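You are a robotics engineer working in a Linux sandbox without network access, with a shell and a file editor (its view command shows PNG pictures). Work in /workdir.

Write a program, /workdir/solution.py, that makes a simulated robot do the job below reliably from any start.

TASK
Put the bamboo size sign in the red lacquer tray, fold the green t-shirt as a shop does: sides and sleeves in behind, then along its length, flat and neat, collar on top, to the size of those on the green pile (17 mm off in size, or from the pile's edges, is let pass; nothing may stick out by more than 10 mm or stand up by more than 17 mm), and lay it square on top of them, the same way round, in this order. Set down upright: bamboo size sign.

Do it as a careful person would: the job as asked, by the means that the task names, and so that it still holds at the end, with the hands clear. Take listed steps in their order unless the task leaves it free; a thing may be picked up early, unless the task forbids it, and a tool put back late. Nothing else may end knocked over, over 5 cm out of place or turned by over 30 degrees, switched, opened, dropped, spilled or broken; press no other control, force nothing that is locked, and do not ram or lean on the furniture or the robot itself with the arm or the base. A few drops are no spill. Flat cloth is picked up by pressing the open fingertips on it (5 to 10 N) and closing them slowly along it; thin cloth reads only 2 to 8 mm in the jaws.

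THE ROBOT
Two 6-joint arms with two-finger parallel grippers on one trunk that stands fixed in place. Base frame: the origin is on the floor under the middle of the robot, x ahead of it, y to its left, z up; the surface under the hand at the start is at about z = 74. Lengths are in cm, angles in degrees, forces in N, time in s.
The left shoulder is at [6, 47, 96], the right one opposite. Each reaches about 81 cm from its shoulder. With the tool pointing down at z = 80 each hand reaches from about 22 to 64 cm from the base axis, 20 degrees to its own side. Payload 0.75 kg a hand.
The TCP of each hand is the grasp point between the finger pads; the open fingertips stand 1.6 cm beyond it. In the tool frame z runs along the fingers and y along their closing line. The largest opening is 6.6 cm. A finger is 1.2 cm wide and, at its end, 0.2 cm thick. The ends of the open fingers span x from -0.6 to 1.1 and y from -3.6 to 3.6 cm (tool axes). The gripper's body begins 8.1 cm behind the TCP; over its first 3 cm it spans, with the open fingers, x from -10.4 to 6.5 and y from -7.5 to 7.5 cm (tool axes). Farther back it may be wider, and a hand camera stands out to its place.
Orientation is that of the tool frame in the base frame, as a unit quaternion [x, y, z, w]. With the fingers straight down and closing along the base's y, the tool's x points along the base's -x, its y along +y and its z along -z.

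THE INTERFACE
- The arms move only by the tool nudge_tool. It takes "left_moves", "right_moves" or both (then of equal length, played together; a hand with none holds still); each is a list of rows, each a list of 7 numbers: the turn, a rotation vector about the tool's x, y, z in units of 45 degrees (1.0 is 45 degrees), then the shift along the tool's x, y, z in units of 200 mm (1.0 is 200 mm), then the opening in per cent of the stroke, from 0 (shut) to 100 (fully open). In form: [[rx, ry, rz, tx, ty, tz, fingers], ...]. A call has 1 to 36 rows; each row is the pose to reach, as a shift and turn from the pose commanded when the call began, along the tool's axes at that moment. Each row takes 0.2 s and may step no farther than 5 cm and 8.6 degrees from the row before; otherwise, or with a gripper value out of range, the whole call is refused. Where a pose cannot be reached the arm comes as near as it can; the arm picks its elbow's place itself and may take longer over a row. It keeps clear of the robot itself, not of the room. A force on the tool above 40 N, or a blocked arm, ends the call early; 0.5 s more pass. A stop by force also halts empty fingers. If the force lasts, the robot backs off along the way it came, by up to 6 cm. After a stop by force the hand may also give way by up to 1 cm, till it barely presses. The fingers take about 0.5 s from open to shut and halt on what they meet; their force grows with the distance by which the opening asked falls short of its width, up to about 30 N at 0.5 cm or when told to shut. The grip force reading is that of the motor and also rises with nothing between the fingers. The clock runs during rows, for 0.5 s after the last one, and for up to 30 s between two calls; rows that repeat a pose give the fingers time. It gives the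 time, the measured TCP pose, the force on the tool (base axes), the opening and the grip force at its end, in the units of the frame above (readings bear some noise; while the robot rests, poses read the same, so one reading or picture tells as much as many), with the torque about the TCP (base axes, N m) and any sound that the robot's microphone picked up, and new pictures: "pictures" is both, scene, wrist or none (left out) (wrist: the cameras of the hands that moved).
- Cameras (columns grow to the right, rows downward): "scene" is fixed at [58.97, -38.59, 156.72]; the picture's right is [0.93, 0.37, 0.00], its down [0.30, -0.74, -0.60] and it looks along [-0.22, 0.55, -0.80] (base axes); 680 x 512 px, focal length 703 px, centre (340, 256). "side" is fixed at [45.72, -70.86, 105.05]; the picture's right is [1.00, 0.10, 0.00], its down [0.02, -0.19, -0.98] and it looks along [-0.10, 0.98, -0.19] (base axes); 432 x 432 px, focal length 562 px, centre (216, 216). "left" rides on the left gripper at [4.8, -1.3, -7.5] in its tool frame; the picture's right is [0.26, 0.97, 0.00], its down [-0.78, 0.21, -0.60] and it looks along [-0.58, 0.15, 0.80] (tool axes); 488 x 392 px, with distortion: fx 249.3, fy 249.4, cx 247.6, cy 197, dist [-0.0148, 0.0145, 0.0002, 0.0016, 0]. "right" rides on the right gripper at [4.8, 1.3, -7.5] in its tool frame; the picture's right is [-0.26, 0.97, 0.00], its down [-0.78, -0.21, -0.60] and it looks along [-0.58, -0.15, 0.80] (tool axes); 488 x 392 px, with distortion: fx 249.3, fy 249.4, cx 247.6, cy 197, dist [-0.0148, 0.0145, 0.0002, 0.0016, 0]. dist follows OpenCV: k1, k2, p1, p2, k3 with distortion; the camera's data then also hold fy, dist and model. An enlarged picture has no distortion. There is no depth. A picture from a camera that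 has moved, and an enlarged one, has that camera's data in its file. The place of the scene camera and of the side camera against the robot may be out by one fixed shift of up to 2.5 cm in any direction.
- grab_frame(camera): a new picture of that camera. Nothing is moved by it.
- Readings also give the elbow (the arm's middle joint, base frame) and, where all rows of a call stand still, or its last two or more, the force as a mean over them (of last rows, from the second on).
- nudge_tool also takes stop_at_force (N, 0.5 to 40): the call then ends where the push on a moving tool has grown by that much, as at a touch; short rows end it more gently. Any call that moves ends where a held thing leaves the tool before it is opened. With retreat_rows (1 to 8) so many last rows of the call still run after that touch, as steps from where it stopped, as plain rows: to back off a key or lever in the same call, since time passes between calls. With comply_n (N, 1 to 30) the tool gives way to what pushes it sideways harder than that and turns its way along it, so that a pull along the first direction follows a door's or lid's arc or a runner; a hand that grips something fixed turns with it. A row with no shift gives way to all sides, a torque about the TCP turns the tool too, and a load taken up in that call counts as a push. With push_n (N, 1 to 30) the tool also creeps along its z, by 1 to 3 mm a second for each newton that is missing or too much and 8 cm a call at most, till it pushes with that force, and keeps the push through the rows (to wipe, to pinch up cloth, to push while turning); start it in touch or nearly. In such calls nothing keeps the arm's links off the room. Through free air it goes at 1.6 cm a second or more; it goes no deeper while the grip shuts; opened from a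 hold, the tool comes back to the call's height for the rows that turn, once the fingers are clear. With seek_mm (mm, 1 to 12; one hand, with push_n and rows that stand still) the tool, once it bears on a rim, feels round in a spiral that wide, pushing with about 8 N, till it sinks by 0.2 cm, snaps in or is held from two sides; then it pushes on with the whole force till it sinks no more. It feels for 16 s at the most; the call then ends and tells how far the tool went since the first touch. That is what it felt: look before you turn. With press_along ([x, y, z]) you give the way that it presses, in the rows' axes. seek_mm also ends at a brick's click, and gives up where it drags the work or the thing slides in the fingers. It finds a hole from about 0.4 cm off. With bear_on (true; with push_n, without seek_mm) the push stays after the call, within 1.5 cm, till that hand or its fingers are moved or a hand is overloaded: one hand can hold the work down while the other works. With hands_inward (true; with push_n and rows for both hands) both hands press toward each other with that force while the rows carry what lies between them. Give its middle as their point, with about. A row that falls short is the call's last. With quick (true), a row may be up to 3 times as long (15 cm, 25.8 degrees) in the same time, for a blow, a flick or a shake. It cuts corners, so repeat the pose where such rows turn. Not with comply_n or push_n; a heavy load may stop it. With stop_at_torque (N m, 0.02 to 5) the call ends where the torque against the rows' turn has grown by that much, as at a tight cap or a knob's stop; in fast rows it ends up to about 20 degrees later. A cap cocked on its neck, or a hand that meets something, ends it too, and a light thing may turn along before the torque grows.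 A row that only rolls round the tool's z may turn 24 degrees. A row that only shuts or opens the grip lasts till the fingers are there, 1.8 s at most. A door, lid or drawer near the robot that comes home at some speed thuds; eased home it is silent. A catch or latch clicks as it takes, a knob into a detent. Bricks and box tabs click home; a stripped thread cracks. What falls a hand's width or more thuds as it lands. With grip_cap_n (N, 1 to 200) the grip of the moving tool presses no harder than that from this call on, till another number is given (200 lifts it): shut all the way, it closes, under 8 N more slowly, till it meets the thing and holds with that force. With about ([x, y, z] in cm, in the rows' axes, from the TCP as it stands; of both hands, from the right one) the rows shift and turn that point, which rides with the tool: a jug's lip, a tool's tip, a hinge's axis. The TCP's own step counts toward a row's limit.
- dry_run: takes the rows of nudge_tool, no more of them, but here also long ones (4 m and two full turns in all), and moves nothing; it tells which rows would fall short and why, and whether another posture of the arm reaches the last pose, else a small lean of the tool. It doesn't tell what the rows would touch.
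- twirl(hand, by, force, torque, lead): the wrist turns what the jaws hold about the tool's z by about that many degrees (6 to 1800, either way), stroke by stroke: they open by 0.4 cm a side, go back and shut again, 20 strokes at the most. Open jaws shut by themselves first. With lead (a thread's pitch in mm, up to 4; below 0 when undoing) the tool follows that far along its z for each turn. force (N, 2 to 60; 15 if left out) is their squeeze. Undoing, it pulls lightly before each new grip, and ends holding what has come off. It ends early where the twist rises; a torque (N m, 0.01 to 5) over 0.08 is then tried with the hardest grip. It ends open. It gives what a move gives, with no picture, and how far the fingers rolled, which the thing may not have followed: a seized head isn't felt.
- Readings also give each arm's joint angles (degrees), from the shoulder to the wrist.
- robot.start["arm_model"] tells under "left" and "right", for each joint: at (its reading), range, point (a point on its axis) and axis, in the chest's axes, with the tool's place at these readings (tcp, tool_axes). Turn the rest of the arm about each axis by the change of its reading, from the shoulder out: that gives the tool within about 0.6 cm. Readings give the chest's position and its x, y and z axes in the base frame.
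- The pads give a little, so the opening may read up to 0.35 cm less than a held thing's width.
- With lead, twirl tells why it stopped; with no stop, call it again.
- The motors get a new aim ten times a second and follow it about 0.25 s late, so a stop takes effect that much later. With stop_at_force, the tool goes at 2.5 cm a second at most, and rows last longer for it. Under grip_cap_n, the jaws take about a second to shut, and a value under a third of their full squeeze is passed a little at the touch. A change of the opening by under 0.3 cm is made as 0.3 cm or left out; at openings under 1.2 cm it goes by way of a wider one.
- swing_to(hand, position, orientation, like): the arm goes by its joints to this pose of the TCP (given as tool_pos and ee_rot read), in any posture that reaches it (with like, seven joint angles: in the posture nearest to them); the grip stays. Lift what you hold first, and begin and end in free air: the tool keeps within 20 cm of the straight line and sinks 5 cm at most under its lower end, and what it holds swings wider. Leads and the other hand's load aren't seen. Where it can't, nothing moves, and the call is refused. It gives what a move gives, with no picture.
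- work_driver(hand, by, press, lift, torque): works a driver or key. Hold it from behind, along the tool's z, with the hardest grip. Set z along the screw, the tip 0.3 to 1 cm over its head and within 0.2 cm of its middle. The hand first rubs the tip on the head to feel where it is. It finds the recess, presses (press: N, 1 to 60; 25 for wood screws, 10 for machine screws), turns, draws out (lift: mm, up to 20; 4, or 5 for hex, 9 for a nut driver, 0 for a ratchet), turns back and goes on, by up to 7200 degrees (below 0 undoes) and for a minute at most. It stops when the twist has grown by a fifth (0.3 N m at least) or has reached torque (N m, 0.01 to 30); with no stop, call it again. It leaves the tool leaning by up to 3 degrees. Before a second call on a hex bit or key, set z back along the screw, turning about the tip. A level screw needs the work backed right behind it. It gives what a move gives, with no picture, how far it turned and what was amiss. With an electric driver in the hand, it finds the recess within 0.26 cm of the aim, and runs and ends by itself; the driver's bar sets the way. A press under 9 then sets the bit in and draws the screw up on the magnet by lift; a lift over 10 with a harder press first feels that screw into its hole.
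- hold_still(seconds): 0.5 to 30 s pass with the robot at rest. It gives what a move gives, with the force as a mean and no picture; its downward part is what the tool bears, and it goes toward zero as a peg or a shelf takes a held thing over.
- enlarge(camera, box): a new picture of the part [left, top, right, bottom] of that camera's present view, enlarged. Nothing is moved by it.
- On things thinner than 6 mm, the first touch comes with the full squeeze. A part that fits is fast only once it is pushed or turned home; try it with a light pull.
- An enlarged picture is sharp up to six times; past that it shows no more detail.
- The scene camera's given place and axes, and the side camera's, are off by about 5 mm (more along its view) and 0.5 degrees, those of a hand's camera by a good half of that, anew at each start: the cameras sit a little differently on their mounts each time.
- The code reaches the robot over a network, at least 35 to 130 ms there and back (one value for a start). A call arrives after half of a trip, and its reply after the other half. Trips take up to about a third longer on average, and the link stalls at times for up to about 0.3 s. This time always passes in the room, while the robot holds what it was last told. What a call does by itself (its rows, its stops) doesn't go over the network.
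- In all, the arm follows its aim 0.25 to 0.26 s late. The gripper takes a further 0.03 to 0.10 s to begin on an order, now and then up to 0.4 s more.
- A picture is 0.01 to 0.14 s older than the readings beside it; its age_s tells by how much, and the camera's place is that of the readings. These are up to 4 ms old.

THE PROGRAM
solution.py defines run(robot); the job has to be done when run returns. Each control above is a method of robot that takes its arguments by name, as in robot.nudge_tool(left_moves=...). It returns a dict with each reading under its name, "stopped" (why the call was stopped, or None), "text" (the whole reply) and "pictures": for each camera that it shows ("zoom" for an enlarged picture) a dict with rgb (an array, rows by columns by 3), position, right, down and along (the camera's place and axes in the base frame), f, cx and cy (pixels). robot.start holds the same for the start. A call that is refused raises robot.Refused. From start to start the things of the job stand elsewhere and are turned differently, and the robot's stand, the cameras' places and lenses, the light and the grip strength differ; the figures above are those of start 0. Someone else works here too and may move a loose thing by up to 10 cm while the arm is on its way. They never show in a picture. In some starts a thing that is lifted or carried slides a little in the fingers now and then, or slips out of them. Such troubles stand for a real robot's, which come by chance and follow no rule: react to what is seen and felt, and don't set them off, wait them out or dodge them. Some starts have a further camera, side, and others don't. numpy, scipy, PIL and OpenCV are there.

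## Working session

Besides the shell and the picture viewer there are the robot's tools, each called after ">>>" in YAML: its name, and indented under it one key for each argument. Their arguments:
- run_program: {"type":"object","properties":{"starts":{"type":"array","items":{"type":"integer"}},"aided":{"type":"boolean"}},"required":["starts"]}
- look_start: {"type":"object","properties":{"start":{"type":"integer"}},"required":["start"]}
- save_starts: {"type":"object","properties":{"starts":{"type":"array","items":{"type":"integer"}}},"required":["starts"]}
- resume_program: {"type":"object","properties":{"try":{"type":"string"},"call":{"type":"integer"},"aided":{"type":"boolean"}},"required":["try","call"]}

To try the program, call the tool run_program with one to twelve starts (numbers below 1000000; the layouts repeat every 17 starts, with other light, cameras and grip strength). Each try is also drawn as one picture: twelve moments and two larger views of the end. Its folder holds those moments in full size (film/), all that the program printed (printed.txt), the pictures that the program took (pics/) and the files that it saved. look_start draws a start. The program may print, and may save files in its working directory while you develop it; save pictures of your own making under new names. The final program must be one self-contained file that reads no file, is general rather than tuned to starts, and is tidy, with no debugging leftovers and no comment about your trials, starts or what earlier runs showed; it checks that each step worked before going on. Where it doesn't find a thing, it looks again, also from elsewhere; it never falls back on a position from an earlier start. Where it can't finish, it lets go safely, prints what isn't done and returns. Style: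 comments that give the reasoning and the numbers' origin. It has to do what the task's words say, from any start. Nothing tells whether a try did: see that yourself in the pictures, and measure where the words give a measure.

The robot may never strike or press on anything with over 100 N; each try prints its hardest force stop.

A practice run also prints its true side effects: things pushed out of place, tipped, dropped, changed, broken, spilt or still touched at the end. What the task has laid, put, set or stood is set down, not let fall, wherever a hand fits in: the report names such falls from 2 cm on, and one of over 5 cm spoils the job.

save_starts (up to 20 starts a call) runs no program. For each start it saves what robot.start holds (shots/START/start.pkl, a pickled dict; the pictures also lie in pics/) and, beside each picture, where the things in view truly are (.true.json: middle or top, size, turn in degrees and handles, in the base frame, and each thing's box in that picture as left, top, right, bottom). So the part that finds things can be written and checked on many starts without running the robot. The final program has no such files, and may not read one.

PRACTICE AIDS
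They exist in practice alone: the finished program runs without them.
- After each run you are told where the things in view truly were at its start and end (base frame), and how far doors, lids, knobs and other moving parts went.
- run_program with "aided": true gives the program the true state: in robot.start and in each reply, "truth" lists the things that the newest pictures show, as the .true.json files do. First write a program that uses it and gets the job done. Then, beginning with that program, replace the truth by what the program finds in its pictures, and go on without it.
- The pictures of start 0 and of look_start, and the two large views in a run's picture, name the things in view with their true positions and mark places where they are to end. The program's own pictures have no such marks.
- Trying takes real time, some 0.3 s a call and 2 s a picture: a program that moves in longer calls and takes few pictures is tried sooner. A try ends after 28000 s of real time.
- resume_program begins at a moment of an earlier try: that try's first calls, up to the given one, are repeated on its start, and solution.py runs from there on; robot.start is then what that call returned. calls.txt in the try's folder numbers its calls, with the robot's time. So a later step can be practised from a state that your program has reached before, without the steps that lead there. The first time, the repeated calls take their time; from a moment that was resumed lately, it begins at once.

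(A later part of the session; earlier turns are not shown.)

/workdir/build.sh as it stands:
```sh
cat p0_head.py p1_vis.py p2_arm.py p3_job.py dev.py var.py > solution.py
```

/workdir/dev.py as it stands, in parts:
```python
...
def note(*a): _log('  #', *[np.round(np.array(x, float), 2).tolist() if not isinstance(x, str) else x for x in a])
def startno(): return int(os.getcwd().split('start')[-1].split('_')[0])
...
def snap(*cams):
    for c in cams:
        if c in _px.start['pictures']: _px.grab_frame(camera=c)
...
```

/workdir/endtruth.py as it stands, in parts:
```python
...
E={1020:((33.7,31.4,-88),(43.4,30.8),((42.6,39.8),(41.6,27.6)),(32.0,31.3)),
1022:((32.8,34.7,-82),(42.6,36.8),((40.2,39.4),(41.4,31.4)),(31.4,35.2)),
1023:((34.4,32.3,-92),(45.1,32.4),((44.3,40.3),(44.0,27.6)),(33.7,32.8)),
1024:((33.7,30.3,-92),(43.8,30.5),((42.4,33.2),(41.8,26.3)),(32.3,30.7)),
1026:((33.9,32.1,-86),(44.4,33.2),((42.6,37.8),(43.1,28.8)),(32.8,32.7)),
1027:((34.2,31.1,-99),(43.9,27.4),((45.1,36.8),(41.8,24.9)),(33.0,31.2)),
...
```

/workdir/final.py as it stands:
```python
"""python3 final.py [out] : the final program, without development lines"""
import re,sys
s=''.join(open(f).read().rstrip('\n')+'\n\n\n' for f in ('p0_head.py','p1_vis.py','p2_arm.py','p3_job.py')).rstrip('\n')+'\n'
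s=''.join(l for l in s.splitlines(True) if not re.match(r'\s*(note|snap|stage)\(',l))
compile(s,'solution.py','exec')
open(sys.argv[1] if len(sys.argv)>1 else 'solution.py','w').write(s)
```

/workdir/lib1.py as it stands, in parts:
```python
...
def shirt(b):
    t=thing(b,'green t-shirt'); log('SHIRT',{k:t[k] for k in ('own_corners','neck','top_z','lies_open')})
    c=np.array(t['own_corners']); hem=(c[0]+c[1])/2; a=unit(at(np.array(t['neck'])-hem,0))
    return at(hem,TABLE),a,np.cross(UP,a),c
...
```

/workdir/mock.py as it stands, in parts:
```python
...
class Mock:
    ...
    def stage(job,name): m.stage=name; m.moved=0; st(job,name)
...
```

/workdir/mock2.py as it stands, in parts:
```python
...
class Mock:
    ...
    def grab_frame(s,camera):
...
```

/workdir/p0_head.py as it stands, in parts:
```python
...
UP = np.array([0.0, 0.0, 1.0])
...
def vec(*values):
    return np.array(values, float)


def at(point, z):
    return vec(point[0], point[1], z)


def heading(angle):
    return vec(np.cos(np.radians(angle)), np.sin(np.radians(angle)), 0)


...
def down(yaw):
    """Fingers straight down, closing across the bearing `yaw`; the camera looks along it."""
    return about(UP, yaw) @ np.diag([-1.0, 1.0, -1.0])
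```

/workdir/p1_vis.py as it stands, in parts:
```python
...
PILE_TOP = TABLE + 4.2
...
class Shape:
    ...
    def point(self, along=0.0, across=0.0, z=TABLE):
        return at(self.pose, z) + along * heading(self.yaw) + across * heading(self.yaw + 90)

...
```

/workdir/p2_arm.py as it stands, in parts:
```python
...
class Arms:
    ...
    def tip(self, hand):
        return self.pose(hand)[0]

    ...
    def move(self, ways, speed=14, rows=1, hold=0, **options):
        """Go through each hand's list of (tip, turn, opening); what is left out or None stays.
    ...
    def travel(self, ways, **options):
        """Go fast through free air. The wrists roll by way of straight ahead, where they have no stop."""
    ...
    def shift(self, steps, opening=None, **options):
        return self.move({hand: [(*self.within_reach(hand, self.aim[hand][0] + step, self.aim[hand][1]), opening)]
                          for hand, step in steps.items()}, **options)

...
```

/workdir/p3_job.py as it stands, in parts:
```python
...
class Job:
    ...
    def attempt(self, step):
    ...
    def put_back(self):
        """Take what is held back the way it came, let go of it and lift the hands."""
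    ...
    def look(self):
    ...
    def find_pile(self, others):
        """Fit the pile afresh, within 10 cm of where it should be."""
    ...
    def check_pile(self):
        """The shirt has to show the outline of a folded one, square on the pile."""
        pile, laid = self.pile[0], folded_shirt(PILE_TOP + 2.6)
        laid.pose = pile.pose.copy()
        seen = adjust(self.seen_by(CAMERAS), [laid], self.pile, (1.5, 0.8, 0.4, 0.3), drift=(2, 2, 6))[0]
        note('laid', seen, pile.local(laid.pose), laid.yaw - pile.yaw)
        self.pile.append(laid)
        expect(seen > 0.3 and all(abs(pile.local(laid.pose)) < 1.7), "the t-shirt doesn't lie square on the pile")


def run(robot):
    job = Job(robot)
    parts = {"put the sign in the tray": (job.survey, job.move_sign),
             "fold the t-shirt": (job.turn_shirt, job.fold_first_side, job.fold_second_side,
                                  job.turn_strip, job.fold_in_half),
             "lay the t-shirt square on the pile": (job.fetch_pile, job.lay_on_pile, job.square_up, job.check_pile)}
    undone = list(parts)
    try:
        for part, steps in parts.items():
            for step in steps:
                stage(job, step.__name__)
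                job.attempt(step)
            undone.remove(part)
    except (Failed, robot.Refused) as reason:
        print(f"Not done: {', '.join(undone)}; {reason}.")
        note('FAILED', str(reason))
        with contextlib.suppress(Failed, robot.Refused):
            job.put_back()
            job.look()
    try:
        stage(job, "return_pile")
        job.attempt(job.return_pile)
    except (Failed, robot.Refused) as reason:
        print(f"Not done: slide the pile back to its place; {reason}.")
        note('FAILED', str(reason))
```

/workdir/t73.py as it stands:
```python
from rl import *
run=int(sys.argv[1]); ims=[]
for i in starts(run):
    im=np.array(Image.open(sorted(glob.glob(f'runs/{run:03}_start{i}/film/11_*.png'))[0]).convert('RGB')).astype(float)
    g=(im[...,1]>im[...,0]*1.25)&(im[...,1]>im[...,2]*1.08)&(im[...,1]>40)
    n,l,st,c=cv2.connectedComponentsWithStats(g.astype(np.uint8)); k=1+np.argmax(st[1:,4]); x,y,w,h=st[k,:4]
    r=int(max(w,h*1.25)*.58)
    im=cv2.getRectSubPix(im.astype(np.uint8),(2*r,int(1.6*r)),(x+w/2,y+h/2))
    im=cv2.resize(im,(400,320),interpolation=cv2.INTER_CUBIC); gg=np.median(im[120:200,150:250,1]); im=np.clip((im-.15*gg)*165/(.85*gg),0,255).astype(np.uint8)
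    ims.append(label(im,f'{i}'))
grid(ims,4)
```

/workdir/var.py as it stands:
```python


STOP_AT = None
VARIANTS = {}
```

View /workdir/v/a.jpg

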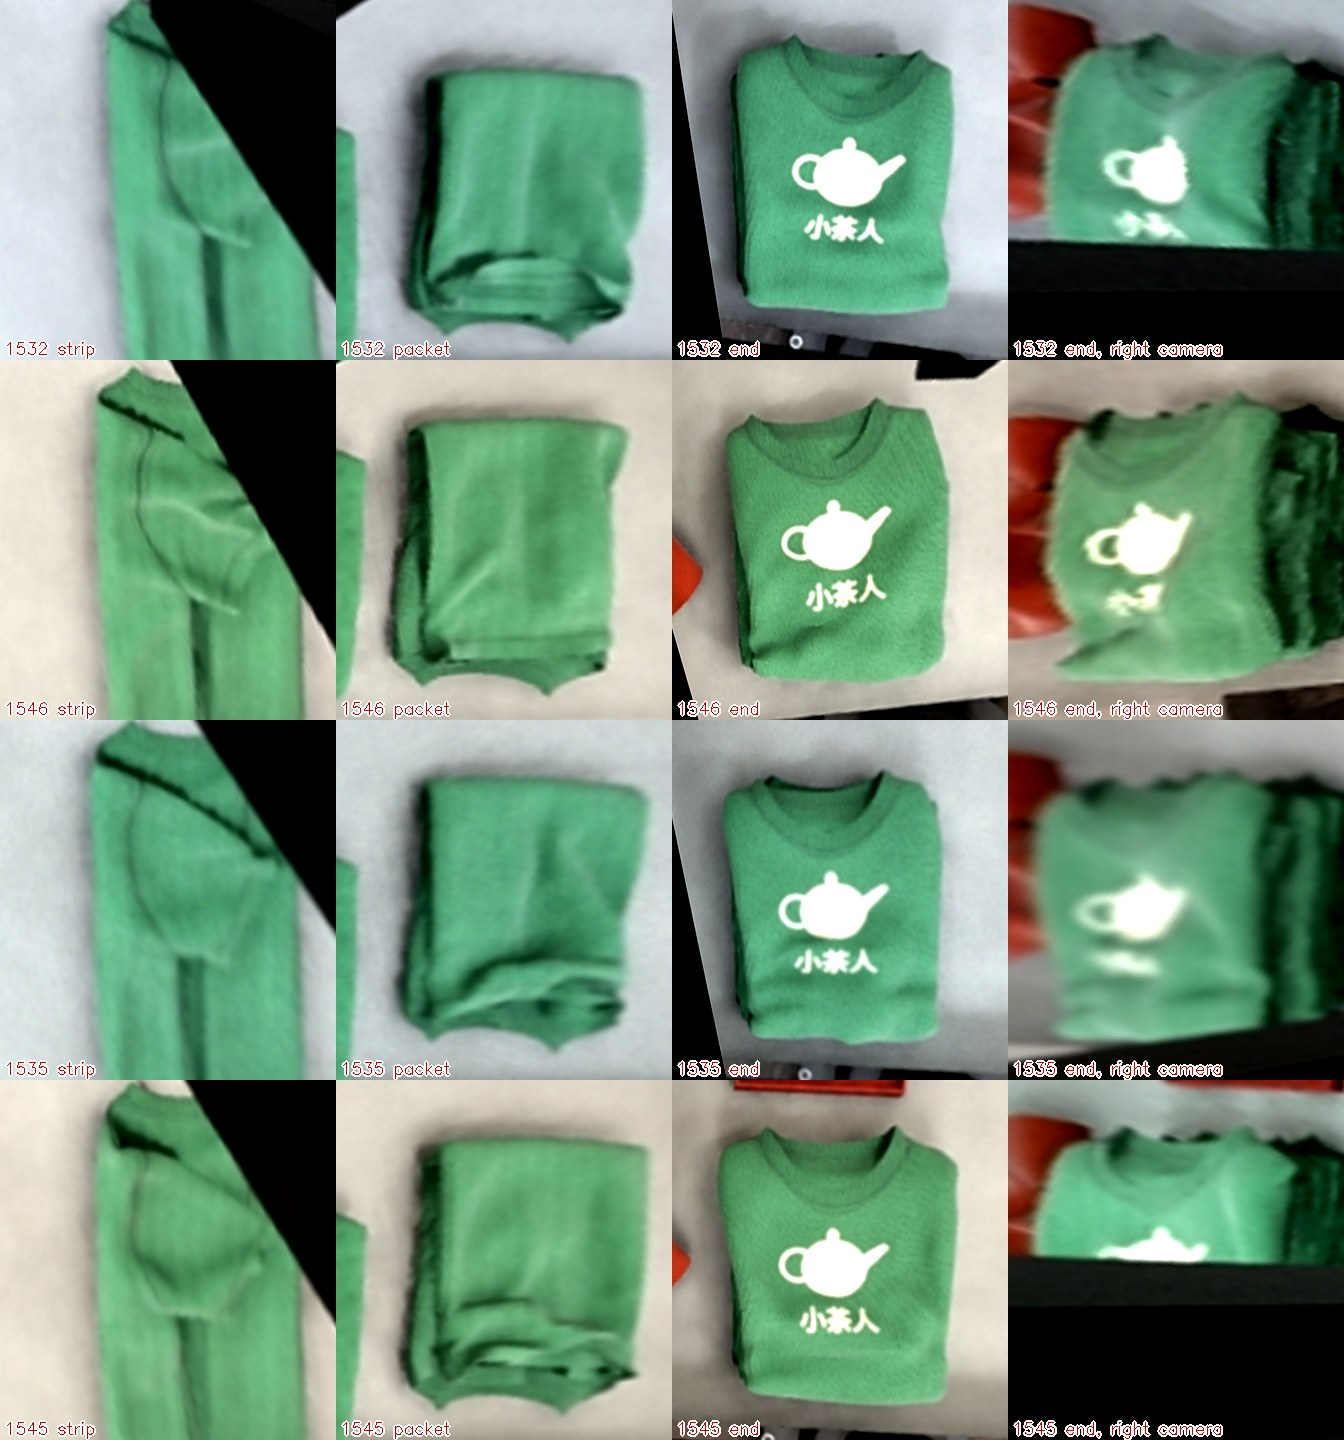

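```bash
cd /workdir && cat > probe45.py <<'EOF'


def shirt_truth(robot, what):
    for t in robot.grab_frame(camera='right')['truth']:
        if t['name'] == 'green t-shirt': print(what, {k: t[k] for k in ('top_z', 'centre', 'neck')}, t['own_corners'][3])

def run(robot):
    job = Job(robot); arms = job.arms
    pile = job.pile[0]; pile.pose = {1532: vec(32.8, 33.7, 8), 1546: vec(38.5, 30.9, -6), 1535: vec(33.5, 32.3, 3)}[startno()]
    for place, force, slide in (((3.5, -5), 5, 0), ((3.5, -5), 4, 1.3)):
        touch = pile.point(*place, PILE_TOP + 3)
        arms.travel({"left": [(touch + 9 * UP, down(pile.yaw - 90), 4)]})
        arms.move({"left": [(touch + 2.5 * UP,)]})
        arms.shift({"left": at(touch - arms.tip("left"), -3)}, rows=3, hold=6, push_n=force)
        if slide: arms.shift({"left": slide * heading(pile.yaw - 90)}, rows=4, hold=1, push_n=force)
        arms.shift({"left": vec(0.7, 0, 9)}, speed=8, hold=5)
        shirt_truth(robot, (place, force, slide))
EOF
cat p0_head.py p1_vis.py p2_arm.py p3_job.py probe45.py dev.py var.py > solution.py
```

```text
(no output)
```

>>> resume_program:
  try: "041_start1546"
  call: 143
  aided: true

```text
start 1546: the program ran to its end; ended at 231 s after 11 calls; force stops 0; side effects: none; picture: runs/045_start1546/film.png
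truly, at the start (base frame, cm): bamboo size sign middle [38.4, 31.2, 80.9], turned -90.0 degrees; red lacquer tray top [65.3, 29.7, 74.5], turned -93.0 degrees; green t-shirt middle [50.4, -12.1, 74.2], its own corners (two of the hem, then the upper outer ends) [[29.4, 7.2, 74.2], [25.5, -25.9, 74.2], [58.8, -38.5, 74.3], [64.7, 11.6, 74.3]], the middle of its top edge [70.6, -14.4, 74.2], 100% lying open; folded green t-shirt middle [38.7, 31.5, 77.1], turned -94.0 degrees; folded green t-shirt middle [39.7, 30.2, 75.0], turned -96.0 degrees; tea towel middle [42.4, 53.1, 75.4], its own corners [[45.0, 51.5, 74.1], [50.5, 47.7, 74.1], [37.6, 45.9, 74.1], [31.9, 62.8, 74.7]], 37% lying open; lacquer tray middle [65.3, 29.7, 74.6], turned -93.0 degrees
truly, at the end (base frame, cm): bamboo size sign middle [64.6, 29.2, 77.2], turned -87.0 degrees; red lacquer tray top [65.3, 29.7, 74.5], turned -93.0 degrees; green t-shirt middle [37.0, 30.8, 79.5], its own corners (two of the hem, then the upper outer ends) [[47.4, 32.5, 79.1], [44.8, 27.6, 78.7], [41.2, 36.7, 79.8], [40.7, 23.9, 79.8]], the middle of its top edge [48.9, 31.3, 78.4], 26% lying open; folded green t-shirt middle [38.5, 30.9, 77.1], turned -96.0 degrees; folded green t-shirt middle [39.8, 30.1, 75.0], turned -96.0 degrees; lacquer tray middle [65.3, 29.7, 74.6], turned -93.0 degrees; tea towel middle [42.4, 53.0, 75.4], its own corners [[45.0, 51.5, 74.1], [50.5, 47.7, 74.1], [37.7, 46.4, 74.1], [31.9, 62.9, 74.7]], 37% lying open
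((3.5, -5), 5, 0) {'top_z': 81.9, 'centre': [37.1, 30.9, 79.5], 'neck': [49.0, 31.7, 78.4]} [40.9, 24.2, 79.9]
((3.5, -5), 4, 1.3) {'top_z': 81.9, 'centre': [37.0, 30.8, 79.5], 'neck': [48.9, 31.3, 78.4]} [40.7, 23.9, 79.8]
```

```bash
cd /workdir && cp solution.py /tmp/probe45_full.py && cp old/final_041.py solution.py
```

```text
(no output)
```

```bash
cd /workdir && sed -i 's/for place, force, slide in .*/for place, force, slide in (((3.5, -5), 6, 0), ((2.5, -1), 6, 0), ((3, 4), 6, 0)):/' probe45.py && cat p0_head.py p1_vis.py p2_arm.py p3_job.py probe45.py dev.py var.py > solution.py
```

```text
(no output)
```

>>> resume_program:
  try: "041_start1532"
  call: 144
  aided: true

```text
start 1532: the program ran to its end; ended at 212 s after 15 calls; force stops 0; side effects: none; picture: runs/046_start1532/film.png
truly, at the start (base frame, cm): bamboo size sign middle [33.1, 32.9, 80.9], turned -81.0 degrees; red lacquer tray top [63.3, 33.7, 74.5], turned -67.0 degrees; green t-shirt middle [47.5, -6.2, 74.2], its own corners (two of the hem, then the upper outer ends) [[24.6, 10.7, 74.2], [24.2, -22.6, 74.2], [58.7, -31.6, 74.3], [59.2, 18.9, 74.2]], the middle of its top edge [67.8, -6.5, 74.2], 100% lying open; folded green t-shirt middle [33.4, 33.3, 77.1], turned -85.0 degrees; folded green t-shirt middle [34.8, 32.9, 75.0], turned -87.0 degrees; tea towel middle [37.4, 58.1, 75.4], its own corners [[40.0, 56.5, 74.1], [45.5, 52.7, 74.1], [32.6, 50.9, 74.1], [26.9, 67.8, 74.7]], 37% lying open; lacquer tray middle [63.3, 33.7, 74.6], turned -67.0 degrees
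truly, at the end (base frame, cm): bamboo size sign middle [63.4, 33.4, 77.2], turned -65.0 degrees; red lacquer tray top [63.3, 33.7, 74.5], turned -67.0 degrees; green t-shirt middle [32.0, 33.4, 79.4], its own corners (two of the hem, then the upper outer ends) [[41.4, 36.9, 78.9], [41.8, 30.7, 78.6], [33.1, 40.0, 79.1], [39.0, 28.9, 80.4]], the middle of its top edge [43.5, 33.9, 78.3], 26% lying open; folded green t-shirt middle [32.8, 33.7, 77.1], turned -82.0 degrees; folded green t-shirt middle [34.2, 34.5, 75.0], turned -83.0 degrees; tea towel middle [37.4, 58.1, 75.4], its own corners [[40.0, 56.5, 74.1], [45.5, 52.7, 74.1], [32.6, 50.9, 74.1], [26.9, 67.8, 74.7]], 37% lying open; lacquer tray middle [63.3, 33.7, 74.6], turned -67.0 degrees
((3.5, -5), 6, 0) {'top_z': 81.8, 'centre': [32.1, 33.4, 79.4], 'neck': [43.5, 33.8, 78.3]} [39.0, 28.9, 80.4]
((2.5, -1), 6, 0) {'top_z': 81.8, 'centre': [32.0, 33.4, 79.4], 'neck': [43.6, 33.8, 78.3]} [39.0, 28.9, 80.4]
((3, 4), 6, 0) {'top_z': 81.8, 'centre': [32.0, 33.4, 79.4], 'neck': [43.5, 33.9, 78.3]} [39.0, 28.9, 80.4]
```

```bash
cd /workdir && cp solution.py /tmp/probe45_full.py && cp old/final_041.py solution.py; cut -c1-160 runs/046_start1532/log.txt
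```

```text
{}
[1] travel t=191.1 | l [37.2, 29.3, 90.7] F=[1, 0, 2] w=3.97 g=0
[2]  t=192.3 | l [37.5, 29.1, 84.2] F=[1, 0, 2] w=3.97 g=0
[3] shift t=194.7 | l [37.2, 29.2, 79.3] F=[-1, 0, 6] w=3.97 g=0
[4] shift t=197.4 | l [37.0, 29.4, 87.0] F=[-1, -1, -4] w=3.97 g=0
[6] travel t=198.4 | l [35.8, 32.7, 90.1] F=[5, -3, -1] w=3.97 g=0
[7]  t=199.6 | l [35.8, 32.7, 84.2] F=[1, -1, 2] w=3.97 g=0
[8] shift t=201.9 | l [35.6, 33.0, 79.0] F=[0, -1, 6] w=3.97 g=0
[9] shift t=204.7 | l [35.4, 33.3, 86.9] F=[-1, 0, -4] w=3.97 g=0
[11] travel t=205.7 | l [35.6, 37.9, 90.0] F=[6, -3, -1] w=3.97 g=0
[12]  t=206.9 | l [35.8, 37.8, 84.1] F=[2, 0, 2] w=3.97 g=0
[13] shift t=209.2 | l [35.4, 38.0, 79.0] F=[0, 1, 9] w=3.97 g=0
[14] shift t=212.0 | l [35.2, 38.0, 87.0] F=[-1, 0, -4] w=3.97 g=0
```

```bash
cd /workdir && cp p3_job.py old/p3_job_041.py && python3 - <<'EOF'
s=open('p3_job.py').read()
s=s.replace('''"the t-shirt doesn't lie square on the pile")

''','''"the t-shirt doesn't lie square on the pile")

    def pat(self):
        """Right of the print, a cuff lies curled inside the laid shirt. A pat takes a few mm off that hump."""
        arms = self.arms
        for laid in self.pile[2:]:
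            touch = laid.point(3.5, -5, PILE_TOP + 3)
            arms.travel({"left": [(touch + 9 * UP, down(laid.yaw - 90), 4)]})
            arms.move({"left": [(touch + 2.5 * UP,)]})
            arms.shift({"left": at(touch - arms.tip("left"), -3)}, rows=3, hold=6, push_n=6)
            arms.shift({"left": vec(0.7, 0, 9)}, speed=8, hold=1)
            self.look()
            self.find_pile([])

''',1)
a=s.index('''    try:
        stage(job, "return_pile")''')
s=s[:a]+'''    # The pile goes back to its place even if the job isn't done.
    for part, step in (("slide the pile back to its place", job.return_pile), ("pat the t-shirt flat", job.pat)):
        try:
            stage(job, step.__name__)
            job.attempt(step)
        except (Failed, robot.Refused) as reason:
            give_up(part, reason)
            return
'''
old=s[s.index('''        print(f"Not done: {', '.join(undone)}'''):s.index("    # The pile goes back to its place even")]
s=s.replace(old,'''        give_up(", ".join(undone), reason)
''')
s=s.replace('''def run(robot):
    job = Job(robot)
''','''def run(robot):
    job = Job(robot)

    def give_up(what, reason):
        print(f"Not done: {what}; {reason}.")
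        note('FAILED', str(reason))
        with contextlib.suppress(Failed, robot.Refused):
            job.put_back()
            job.look()

''')
open('p3_job.py','w').write(s)
EOF
python3 - <<'EOF'
import glob,re,numpy as np
from endtruth import E
for f in sorted(glob.glob('runs/0[23]*/log.txt'))[::-1][:400]:
    if not 24<=int(f[5:8])<=31: continue
    t=open(f).read()
    if '== return_pile' not in t: continue
    p=[l for l in t.split('== return_pile')[1].split('\n') if l.startswith('  # pile')]
    if p:
        a=[eval(x) for x in re.findall(r'\[[^\]]*\]',p[-1])]
        if len(a)==4: print(f[5:-8],a[0],np.subtract(a[3],a[1]).round(1))
EOF
sh build.sh && timeout 200 python3 mock.py q 0 8 16 2>&1 | tail -6; python3 final.py && cp solution.py old/final_047.py && tail -50 solution.py; ls -d runs/*start{1531,1634,1636,1637,1539,1540,1541,1542,1544,1648} 2>&1 | grep -v "No such"
```

```text
025_start926 [0.07, 0.27, 0.76] [-0.1  0.4 -1.2]
025_start925 [0.24, 0.49, 0.71] [-1.4  0.2 -2.1]
025_start922 [0.41, 0.49, 0.7] [-2.1  0.  -2.8]
025_start823 [0.28, 0.47, 0.81] [-1.6  0.7  0.2]
025_start819 [0.34, 0.55, 0.69] [ 0.  -0.6 -2. ]
025_start724 [0.19, 0.69, 0.61] [-1.3 -0.7 -1. ]
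025_start722 [0.29, 0.22, 0.46] [-1.2 -1.  -7.1]
025_start717 [0.45, 0.26, 0.52] [ 2.3 -0.6 -0.8]
025_start619 [0.37, 0.35, 0.55] [-1.5 -1.7 -9.1]
025_start517 [0.42, 0.28, 0.79] [-2.4  0.4 -2.6]
025_start411 [0.43, 0.42, 0.54] [-3.2 -0.3 -2.9]
025_start211 [0.41, 0.44, 0.76] [-1.9 -0.1 -4.8]
024_start934 [0.27, 0.52, 0.84] [ 0.1  0.3 -6.6]
024_start932 [0.41, 0.28, 0.76] [-1.9  0.2 -2.4]
024_start930 [0.32, 0.58, 0.69] [-2.  -0.4  2. ]
024_start928 [0.24, 0.67, 0.79] [-1.4 -0.3 -1.2]
024_start926 [0.14, 0.46, 0.67] [-0.4  0.2  0.8]
024_start925 [0.18, 0.51, 0.77] [-1.2  0.4 -1.6]
024_start922 [0.11, 0.66, 0.78] [-0.6  0.4 -2.2]
024_start920 [0.04, 0.43, 0.85] [-0.4  0.5 -1.6]
024_start918 [0.13, 0.53, 0.75] [ 0.   0.1 -5.8]
024_start722 [0.29, 0.19, 0.68] [-0.5  0.  -3.7]
024_start720 [0.5, 0.19, 0.81] [-2.1 -0.1 -1.6]
0 sim time 194 {'move_sign l wall': 1.3, 'turn_strip l platform': 1.7, 'fold_in_half l table': 0.9, 'fold_in_half r table': 1.5, 'lay_on_pile hands': 1.3, 'lay_on_pile l pile': 1.0, 'lay_on_pile r table': 1.7}
8 sim time 194 {'turn_shirt l platform': 1.1, 'turn_shirt r platform': 1.3, 'turn_strip l platform': 1.7, 'fold_in_half l table': 0.9, 'fold_in_half r table': 1.5, 'fetch_pile l platform': 0.6, 'lay_on_pile hands': 1.3, 'lay_on_pile l jump': 1.6, 'lay_on_pile l pile': 1.4, 'lay_on_pile r table': 1.7}
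16 sim time 195 {'fold_in_half l table': 0.9, 'fold_in_half l pile': -0.2, 'fold_in_half r table': 1.5, 'lay_on_pile hands': 1.3, 'lay_on_pile l pile': 0.6, 'lay_on_pile r table': 1.7}

    def check_pile(self):
        """The shirt has to show the outline of a folded one, square on the pile."""
        pile, laid = self.pile[0], folded_shirt(PILE_TOP + 2.6)
        laid.pose = pile.pose.copy()
        seen = adjust(self.seen_by(CAMERAS), [laid], self.pile, (1.5, 0.8, 0.4, 0.3), drift=(2, 2, 6))[0]
        self.pile.append(laid)
        expect(seen > 0.3 and all(abs(pile.local(laid.pose)) < 1.7), "the t-shirt doesn't lie square on the pile")

    def pat(self):
        """Right of the print, a cuff lies curled inside the laid shirt. A pat takes a few mm off that hump."""
        arms = self.arms
        for laid in self.pile[2:]:
            touch = laid.point(3.5, -5, PILE_TOP + 3)
            arms.travel({"left": [(touch + 9 * UP, down(laid.yaw - 90), 4)]})
            arms.move({"left": [(touch + 2.5 * UP,)]})
            arms.shift({"left": at(touch - arms.tip("left"), -3)}, rows=3, hold=6, push_n=6)
            arms.shift({"left": vec(0.7, 0, 9)}, speed=8, hold=1)
            self.look()
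            self.find_pile([])


def run(robot):
    job = Job(robot)

    def give_up(what, reason):
        print(f"Not done: {what}; {reason}.")
        with contextlib.suppress(Failed, robot.Refused):
            job.put_back()
            job.look()

    parts = {"put the sign in the tray": (job.survey, job.move_sign),
             "fold the t-shirt": (job.turn_shirt, job.fold_first_side, job.fold_second_side,
                                  job.turn_strip, job.fold_in_half),
             "lay the t-shirt square on the pile": (job.fetch_pile, job.lay_on_pile, job.square_up, job.check_pile)}
    undone = list(parts)
    try:
        for part, steps in parts.items():
            for step in steps:
                job.attempt(step)
            undone.remove(part)
    except (Failed, robot.Refused) as reason:
        give_up(", ".join(undone), reason)
    # The pile goes back to its place even if the job isn't done.
    for part, step in (("slide the pile back to its place", job.return_pile), ("pat the t-shirt flat", job.pat)):
        try:
            job.attempt(step)
        except (Failed, robot.Refused) as reason:
            give_up(part, reason)
            return
```

```bash
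cd /workdir && sed -i 's/"""Right of the print, a cuff lies curled inside the laid shirt. A pat takes a few mm off that hump."""/"""Right of the print, where a cuff lies inside, the laid shirt is thickest. A pat settles it."""/' p3_job.py && python3 final.py && cp solution.py old/final_047.py && grep -n "A pat settles" solution.py; grep -c "note(\|snap(\|stage(" solution.py
```

```text
1293:        """Right of the print, where a cuff lies inside, the laid shirt is thickest. A pat settles it."""
0
```

>>> run_program:
  starts: [1531,1539,1540,1541,1542,1544,1634,1636,1637,1648]

```text
start 1531: the program ran to its end; ended at 209 s after 151 calls; force stops 0; side effects: none; picture: runs/047_start1531/film.png
truly, at the start (base frame, cm): bamboo size sign middle [32.7, 29.7, 80.9], turned -89.0 degrees; red lacquer tray top [58.6, 30.2, 74.5], turned -65.0 degrees; green t-shirt middle [46.5, -10.8, 74.2], its own corners (two of the hem, then the upper outer ends) [[23.5, 6.0, 74.2], [23.2, -27.2, 74.2], [57.8, -36.1, 74.3], [58.2, 14.3, 74.3]], the middle of its top edge [66.8, -11.0, 74.2], 100% lying open; folded green t-shirt middle [33.0, 30.0, 77.1], turned -93.0 degrees; folded green t-shirt middle [34.0, 28.9, 75.0], turned -96.0 degrees; lacquer tray middle [58.6, 30.2, 74.6], turned -65.0 degrees; tea towel middle [37.4, 53.1, 75.4], its own corners [[40.0, 51.5, 74.1], [45.5, 47.7, 74.1], [32.6, 45.9, 74.1], [26.9, 62.8, 74.7]], 37% lying open
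truly, at the end (base frame, cm): bamboo size sign middle [59.1, 30.3, 77.2], turned -63.0 degrees; red lacquer tray top [58.6, 30.2, 74.5], turned -65.0 degrees; green t-shirt middle [31.6, 29.9, 79.5], its own corners (two of the hem, then the upper outer ends) [[41.8, 31.5, 79.1], [38.8, 25.2, 79.3], [33.6, 36.9, 79.7], [36.8, 23.1, 79.7]], the middle of its top edge [42.7, 28.8, 78.3], 24% lying open; folded green t-shirt middle [33.1, 29.8, 77.1], turned -93.0 degrees; folded green t-shirt middle [34.2, 29.2, 75.0], turned -94.0 degrees

start 1539: the program ran to its end; ended at 203 s after 152 calls; force stops 0; side effects: none; picture: runs/047_start1539/film.png
truly, at the start (base frame, cm): bamboo size sign middle [32.8, 29.7, 80.9], turned -90.0 degrees; red lacquer tray top [60.4, 32.7, 74.5], turned -95.0 degrees; green t-shirt middle [47.2, -7.0, 74.2], its own corners (two of the hem, then the upper outer ends) [[25.8, 11.9, 74.2], [22.5, -21.3, 74.2], [56.2, -33.2, 74.3], [61.1, 17.0, 74.3]], the middle of its top edge [67.4, -8.9, 74.2], 100% lying open; folded green t-shirt middle [33.1, 30.0, 77.1], turned -93.0 degrees; folded green t-shirt middle [34.1, 28.8, 75.0], turned -96.0 degrees; lacquer tray middle [60.4, 32.7, 74.6], turned -95.0 degrees; tea towel middle [37.4, 58.1, 75.4], its own corners [[40.0, 56.5, 74.1], [45.5, 52.7, 74.1], [32.6, 50.9, 74.1], [26.9, 67.8, 74.7]], 37% lying open
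truly, at the end (base frame, cm): bamboo size sign middle [61.1, 32.4, 77.2], turned -94.0 degrees; red lacquer tray top [60.4, 32.7, 74.5], turned -95.0 degrees; green t-shirt middle [31.7, 29.0, 79.3], its own corners (two of the hem, then the upper outer ends) [[41.6, 30.0, 78.7], [41.2, 24.9, 78.6], [34.8, 34.4, 79.3], [36.8, 23.3, 79.6]], the middle of its top edge [43.1, 28.1, 78.3], 26% lying open; folded green t-shirt middle [33.3, 29.1, 77.1], turned -93.0 degrees; folded green t-shirt middle [34.3, 28.5, 75.0], turned -94.0 degrees

start 1540: the program ran to its end; ended at 237 s after 171 calls; force stops 0; side effects: none; picture: runs/047_start1540/film.png
truly, at the start (base frame, cm): bamboo size sign middle [37.9, 29.6, 80.9], turned -79.0 degrees; red lacquer tray top [62.3, 30.3, 74.5], turned -81.0 degrees; green t-shirt middle [51.0, -12.2, 74.2], its own corners (two of the hem, then the upper outer ends) [[30.7, 7.8, 74.2], [25.6, -25.1, 74.2], [58.4, -38.8, 74.2], [66.2, 11.0, 74.3]], the middle of its top edge [71.1, -15.3, 74.2], 100% lying open; folded green t-shirt middle [38.1, 29.9, 77.1], turned -83.0 degrees; folded green t-shirt middle [39.5, 29.7, 75.0], turned -86.0 degrees; tea towel middle [42.4, 53.1, 75.4], its own corners [[45.0, 51.5, 74.1], [50.5, 47.7, 74.1], [37.6, 45.9, 74.1], [31.9, 62.8, 74.7]], 37% lying open; lacquer tray middle [62.3, 30.3, 74.6], turned -81.0 degrees
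truly, at the end (base frame, cm): bamboo size sign middle [62.8, 30.0, 77.2], turned -82.0 degrees; red lacquer tray top [62.3, 30.3, 74.5], turned -81.0 degrees; green t-shirt middle [35.8, 29.5, 79.2], its own corners (two of the hem, then the upper outer ends) [[45.3, 34.4, 78.4], [45.9, 23.8, 78.6], [37.8, 35.4, 79.2], [44.2, 28.3, 78.7]], the middle of its top edge [47.2, 30.3, 78.3], 29% lying open; folded green t-shirt middle [37.9, 29.8, 77.1], turned -83.0 degrees; folded green t-shirt middle [39.5, 30.1, 75.0], turned -84.0 degrees

start 1541: the program ran to its end; ended at 216 s after 160 calls; force stops 0; side effects: none; picture: runs/047_start1541/film.png
truly, at the start (base frame, cm): bamboo size sign middle [32.4, 30.2, 80.9], turned -88.0 degrees; red lacquer tray top [60.3, 30.7, 74.5], turned -63.0 degrees; green t-shirt middle [47.9, -5.9, 74.2], its own corners (two of the hem, then the upper outer ends) [[25.9, 12.2, 74.2], [23.7, -21.1, 74.2], [57.7, -31.9, 74.3], [61.0, 18.5, 74.3]], the middle of its top edge [68.2, -7.2, 74.2], 100% lying open; folded green t-shirt middle [32.7, 30.5, 77.1], turned -92.0 degrees; folded green t-shirt middle [33.7, 29.5, 75.0], turned -94.0 degrees; lacquer tray middle [60.3, 30.7, 74.6], turned -63.0 degrees; tea towel middle [37.4, 58.1, 75.4], its own corners [[40.0, 56.5, 74.1], [45.5, 52.7, 74.1], [32.6, 50.9, 74.1], [26.9, 67.8, 74.7]], 37% lying open
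truly, at the end (base frame, cm): bamboo size sign middle [60.6, 31.0, 77.2], turned -62.0 degrees; red lacquer tray top [60.3, 30.7, 74.5], turned -63.0 degrees; green t-shirt middle [31.3, 30.2, 79.4], its own corners (two of the hem, then the upper outer ends) [[40.8, 30.9, 78.5], [40.3, 27.0, 78.6], [33.8, 37.6, 79.1], [36.8, 23.8, 79.6]], the middle of its top edge [43.2, 31.5, 78.3], 26% lying open; folded green t-shirt middle [33.0, 30.2, 77.1], turned -93.0 degrees; folded green t-shirt middle [34.1, 29.7, 75.0], turned -93.0 degrees

start 1542: the program ran to its end; ended at 220 s after 162 calls; force stops 0; side effects: none; picture: runs/047_start1542/film.png
truly, at the start (base frame, cm): bamboo size sign middle [38.3, 30.3, 80.9], turned -87.0 degrees; red lacquer tray top [60.5, 34.6, 74.5], turned -98.0 degrees; green t-shirt middle [49.4, -10.7, 74.2], its own corners (two of the hem, then the upper outer ends) [[27.4, 7.4, 74.2], [25.2, -25.8, 74.2], [59.2, -36.7, 74.3], [62.5, 13.7, 74.3]], the middle of its top edge [69.7, -12.1, 74.2], 100% lying open; folded green t-shirt middle [38.7, 30.6, 77.1], turned -91.0 degrees; folded green t-shirt middle [39.7, 29.7, 75.0], turned -93.0 degrees; tea towel middle [42.4, 53.1, 75.4], its own corners [[45.0, 51.5, 74.1], [50.5, 47.7, 74.1], [37.6, 45.9, 74.1], [31.9, 62.8, 74.7]], 37% lying open; lacquer tray middle [60.5, 34.6, 74.6], turned -98.0 degrees
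truly, at the end (base frame, cm): bamboo size sign middle [60.9, 34.8, 77.2], turned -96.0 degrees; red lacquer tray top [60.5, 34.6, 74.5], turned -98.0 degrees; green t-shirt middle [36.6, 31.1, 79.3], its own corners (two of the hem, then the upper outer ends) [[48.2, 35.2, 78.5], [47.0, 26.4, 78.9], [38.8, 36.0, 79.3], [43.3, 27.7, 79.2]], the middle of its top edge [47.2, 30.5, 78.9], 27% lying open; folded green t-shirt middle [38.0, 30.6, 77.1], turned -90.0 degrees; folded green t-shirt middle [39.3, 30.5, 75.0], turned -91.0 degrees

start 1544: the program ran to its end; ended at 200 s after 153 calls; force stops 0; side effects: none; picture: runs/047_start1544/film.png
truly, at the start (base frame, cm): bamboo size sign middle [32.4, 29.8, 80.9], turned -86.0 degrees; red lacquer tray top [60.6, 32.0, 74.5], turned -56.0 degrees; green t-shirt middle [45.6, -6.8, 74.2], its own corners (two of the hem, then the upper outer ends) [[25.0, 12.9, 74.2], [20.4, -20.0, 74.2], [53.5, -33.4, 74.3], [60.5, 16.6, 74.3]], the middle of its top edge [65.7, -9.6, 74.2], 100% lying open; folded green t-shirt middle [32.7, 30.1, 77.1], turned -89.0 degrees; folded green t-shirt middle [33.8, 29.3, 75.0], turned -92.0 degrees; lacquer tray middle [60.6, 32.0, 74.6], turned -56.0 degrees; tea towel middle [37.4, 58.1, 75.4], its own corners [[40.0, 56.5, 74.1], [45.5, 52.7, 74.1], [32.6, 50.9, 74.1], [26.9, 67.8, 74.7]], 37% lying open
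truly, at the end (base frame, cm): bamboo size sign middle [61.3, 31.8, 77.2], turned -56.0 degrees; red lacquer tray top [60.6, 32.0, 74.5], turned -56.0 degrees; green t-shirt middle [31.7, 29.8, 79.3], its own corners (two of the hem, then the upper outer ends) [[41.6, 33.3, 79.0], [40.1, 25.8, 78.9], [37.3, 34.4, 79.4], [37.2, 24.1, 79.6]], the middle of its top edge [43.3, 30.7, 78.3], 28% lying open; folded green t-shirt middle [32.9, 30.2, 77.1], turned -90.0 degrees; folded green t-shirt middle [34.2, 29.9, 75.0], turned -91.0 degrees

start 1634: the program ran to its end; ended at 226 s after 162 calls; force stops 0; side effects: none; picture: runs/047_start1634/film.png
truly, at the start (base frame, cm): bamboo size sign middle [33.1, 32.9, 80.9], turned -81.0 degrees; red lacquer tray top [63.3, 33.7, 74.5], turned -67.0 degrees; green t-shirt middle [47.5, -6.2, 74.2], its own corners (two of the hem, then the upper outer ends) [[24.6, 10.7, 74.2], [24.2, -22.6, 74.2], [58.7, -31.6, 74.3], [59.2, 18.9, 74.2]], the middle of its top edge [67.8, -6.5, 74.2], 100% lying open; folded green t-shirt middle [33.4, 33.3, 77.1], turned -85.0 degrees; folded green t-shirt middle [34.8, 32.9, 75.0], turned -87.0 degrees; tea towel middle [37.4, 58.1, 75.4], its own corners [[40.0, 56.5, 74.1], [45.5, 52.7, 74.1], [32.6, 50.9, 74.1], [26.9, 67.8, 74.7]], 37% lying open; lacquer tray middle [63.3, 33.7, 74.6], turned -67.0 degrees
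truly, at the end (base frame, cm): bamboo size sign middle [64.3, 33.4, 77.2], turned -65.0 degrees; red lacquer tray top [63.3, 33.7, 74.5], turned -67.0 degrees; green t-shirt middle [30.8, 34.1, 79.3], its own corners (two of the hem, then the upper outer ends) [[38.9, 37.7, 78.3], [39.7, 30.4, 78.6], [31.4, 41.7, 79.2], [39.7, 30.1, 79.4]], the middle of its top edge [43.0, 34.7, 78.3], 27% lying open; folded green t-shirt middle [32.1, 34.2, 77.1], turned -80.0 degrees; folded green t-shirt middle [33.8, 34.9, 75.0], turned -83.0 degrees

start 1636: the program ran to its end; ended at 217 s after 161 calls; force stops 0; side effects: none; picture: runs/047_start1636/film.png
truly, at the start (base frame, cm): bamboo size sign middle [33.1, 30.3, 80.9], turned -85.0 degrees; red lacquer tray top [62.0, 31.5, 74.5], turned -59.0 degrees; green t-shirt middle [47.4, -6.9, 74.2], its own corners (two of the hem, then the upper outer ends) [[26.2, 12.2, 74.2], [22.6, -20.9, 74.2], [56.1, -33.2, 74.3], [61.3, 16.9, 74.2]], the middle of its top edge [67.6, -9.1, 74.2], 100% lying open; folded green t-shirt middle [33.4, 30.6, 77.1], turned -89.0 degrees; folded green t-shirt middle [34.5, 29.9, 75.0], turned -91.0 degrees; lacquer tray middle [62.0, 31.5, 74.6], turned -59.0 degrees; tea towel middle [37.4, 58.1, 75.4], its own corners [[40.0, 56.5, 74.1], [45.5, 52.7, 74.1], [32.6, 50.9, 74.1], [26.9, 67.8, 74.7]], 37% lying open
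truly, at the end (base frame, cm): bamboo size sign middle [62.3, 31.6, 77.2], turned -59.0 degrees; red lacquer tray top [62.0, 31.5, 74.5], turned -59.0 degrees; green t-shirt middle [32.5, 29.7, 79.3], its own corners (two of the hem, then the upper outer ends) [[43.2, 31.1, 78.3], [41.0, 25.1, 79.0], [35.7, 34.7, 79.1], [38.9, 24.2, 79.6]], the middle of its top edge [43.6, 30.0, 78.4], 27% lying open; folded green t-shirt middle [33.6, 30.4, 77.1], turned -91.0 degrees; folded green t-shirt middle [34.8, 30.3, 75.0], turned -92.0 degrees

start 1637: the program ran to its end; ended at 207 s after 160 calls; force stops 0; side effects: none; picture: runs/047_start1637/film.png
truly, at the start (base frame, cm): bamboo size sign middle [32.7, 32.5, 80.9], turned -82.0 degrees; red lacquer tray top [59.1, 37.2, 74.5], turned -91.0 degrees; green t-shirt middle [48.6, -7.7, 74.2], its own corners (two of the hem, then the upper outer ends) [[27.1, 11.1, 74.2], [24.0, -22.1, 74.2], [57.7, -33.8, 74.3], [62.4, 16.4, 74.3]], the middle of its top edge [68.8, -9.5, 74.2], 100% lying open; folded green t-shirt middle [33.0, 32.9, 77.1], turned -86.0 degrees; folded green t-shirt middle [34.4, 32.4, 75.0], turned -88.0 degrees; tea towel middle [37.4, 58.1, 75.4], its own corners [[40.0, 56.5, 74.1], [45.5, 52.7, 74.1], [32.6, 50.9, 74.1], [26.9, 67.8, 74.7]], 37% lying open; lacquer tray middle [59.1, 37.2, 74.6], turned -91.0 degrees
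truly, at the end (base frame, cm): bamboo size sign middle [59.5, 37.0, 77.2], turned -92.0 degrees; red lacquer tray top [59.1, 37.2, 74.5], turned -91.0 degrees; green t-shirt middle [32.4, 31.8, 79.4], its own corners (two of the hem, then the upper outer ends) [[43.6, 34.6, 78.5], [42.8, 28.7, 78.9], [34.7, 37.7, 79.1], [36.7, 24.8, 80.2]], the middle of its top edge [43.4, 31.1, 78.9], 26% lying open; folded green t-shirt middle [33.4, 32.1, 77.1], turned -88.0 degrees; folded green t-shirt middle [35.0, 32.5, 75.0], turned -88.0 degrees

start 1648: the program ran to its end; ended at 205 s after 152 calls; force stops 0; side effects: none; picture: runs/047_start1648/film.png
truly, at the start (base frame, cm): bamboo size sign middle [38.4, 31.2, 80.9], turned -90.0 degrees; red lacquer tray top [65.3, 29.7, 74.5], turned -93.0 degrees; green t-shirt middle [50.4, -12.1, 74.2], its own corners (two of the hem, then the upper outer ends) [[29.4, 7.2, 74.2], [25.5, -25.9, 74.2], [58.8, -38.5, 74.3], [64.7, 11.6, 74.3]], the middle of its top edge [70.6, -14.4, 74.2], 100% lying open; folded green t-shirt middle [38.7, 31.5, 77.1], turned -94.0 degrees; folded green t-shirt middle [39.7, 30.2, 75.0], turned -96.0 degrees; tea towel middle [42.4, 53.1, 75.4], its own corners [[45.0, 51.5, 74.1], [50.5, 47.7, 74.1], [37.6, 45.9, 74.1], [31.9, 62.8, 74.7]], 37% lying open; lacquer tray middle [65.3, 29.7, 74.6], turned -93.0 degrees
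truly, at the end (base frame, cm): bamboo size sign middle [65.5, 29.7, 77.2], turned -76.0 degrees; red lacquer tray top [65.3, 29.7, 74.5], turned -93.0 degrees; green t-shirt middle [36.7, 31.6, 79.3], its own corners (two of the hem, then the upper outer ends) [[47.2, 32.2, 78.5], [45.8, 28.4, 78.9], [39.5, 37.3, 79.5], [41.5, 25.4, 79.6]], the middle of its top edge [48.2, 31.9, 78.4], 26% lying open; folded green t-shirt middle [38.8, 31.2, 77.1], turned -96.0 degrees; folded green t-shirt middle [40.0, 30.4, 75.0], turned -96.0 degrees
```

```bash
cd /workdir && cat >> endtruth.py <<'EOF'
E.update({
1531:((33.1,29.8,-93),(42.7,28.8),((41.8,31.5),(38.8,25.2)),(31.6,29.9)),
1539:((33.3,29.1,-93),(43.1,28.1),((41.6,30.0),(41.2,24.9)),(31.7,29.0)),
1540:((37.9,29.8,-83),(47.2,30.3),((45.3,34.4),(45.9,23.8)),(35.8,29.5)),
1541:((33.0,30.2,-93),(43.2,31.5),((40.8,30.9),(40.3,27.0)),(31.3,30.2)),
1542:((38.0,30.6,-90),(47.2,30.5),((48.2,35.2),(47.0,26.4)),(36.6,31.1)),
1544:((32.9,30.2,-90),(43.3,30.7),((41.6,33.3),(40.1,25.8)),(31.7,29.8)),
1634:((32.1,34.2,-80),(43.0,34.7),((38.9,37.7),(39.7,30.4)),(30.8,34.1)),
1636:((33.6,30.4,-91),(43.6,30.0),((43.2,31.1),(41.0,25.1)),(32.5,29.7)),
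1637:((33.4,32.1,-88),(43.4,31.1),((43.6,34.6),(42.8,28.7)),(32.4,31.8)),
1648:((38.8,31.2,-96),(48.2,31.9),((47.2,32.2),(45.8,28.4)),(36.7,31.6)),
})
EOF
S=14 python3 endf.py 47 4 left && cp v/a.jpg v/e47.jpg && python3 t73.py 47 && cp v/a.jpg v/h47.jpg; cmp solution.py old/final_047.py && echo final in place
```

```text
1531 neck [ 9.6 -0.5] hem [8.6 2.2] [ 5.9 -4.3] mid [-1.5  0. ] outline along [-11.6  10.5] across [-8.3  9.2]
1539 neck [ 9.8 -0.5] hem [8.2 1.3] [ 8.1 -3.8] mid [-1.6 -0.2] outline along [-12.   10.8] across [-9.5  9.4]
1540 neck [ 9.3 -0.6] hem [7.9 3.7] [ 7.2 -6.9] mid [-2.1 -0. ] outline along [-12.6  10.3] across [-9.7  9.8]
1541 neck [10.1  1.8] hem [7.8 1.1] [ 7.5 -2.8] mid [-1.7 -0.1] outline along [-12.   11.7] across [-8.8  9.8]
1542 neck [ 9.2 -0.1] hem [10.2  4.6] [ 9.  -4.2] mid [-1.4  0.5] outline along [-11.7  10.2] across [-9.4 11.1]
1544 neck [10.4  0.5] hem [8.7 3.1] [ 7.2 -4.4] mid [-1.2 -0.4] outline along [-12.1  11.3] across [-10.    9.7]
1634 neck [10.8 -1.4] hem [7.3 2.3] [ 6.8 -5.1] mid [-1.3  0.1] outline along [-12.1  12.1] across [-8.6  9.2]
1636 neck [10.  -0.2] hem [9.6 0.9] [ 7.5 -5.2] mid [-1.1 -0.7] outline along [-12.1  10.7] across [-10.4   9.3]
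1637 neck [10.  -1.3] hem [10.3  2.1] [ 9.3 -3.7] mid [-1.  -0.3] outline along [-11.3  11.4] across [-10.    9.4]
1648 neck [9.3 1.7] hem [8.2 1.9] [ 7.3 -2.1] mid [-2.1  0.2] outline along [-12.2  10.1] across [-9.  10.3]
final in place
```

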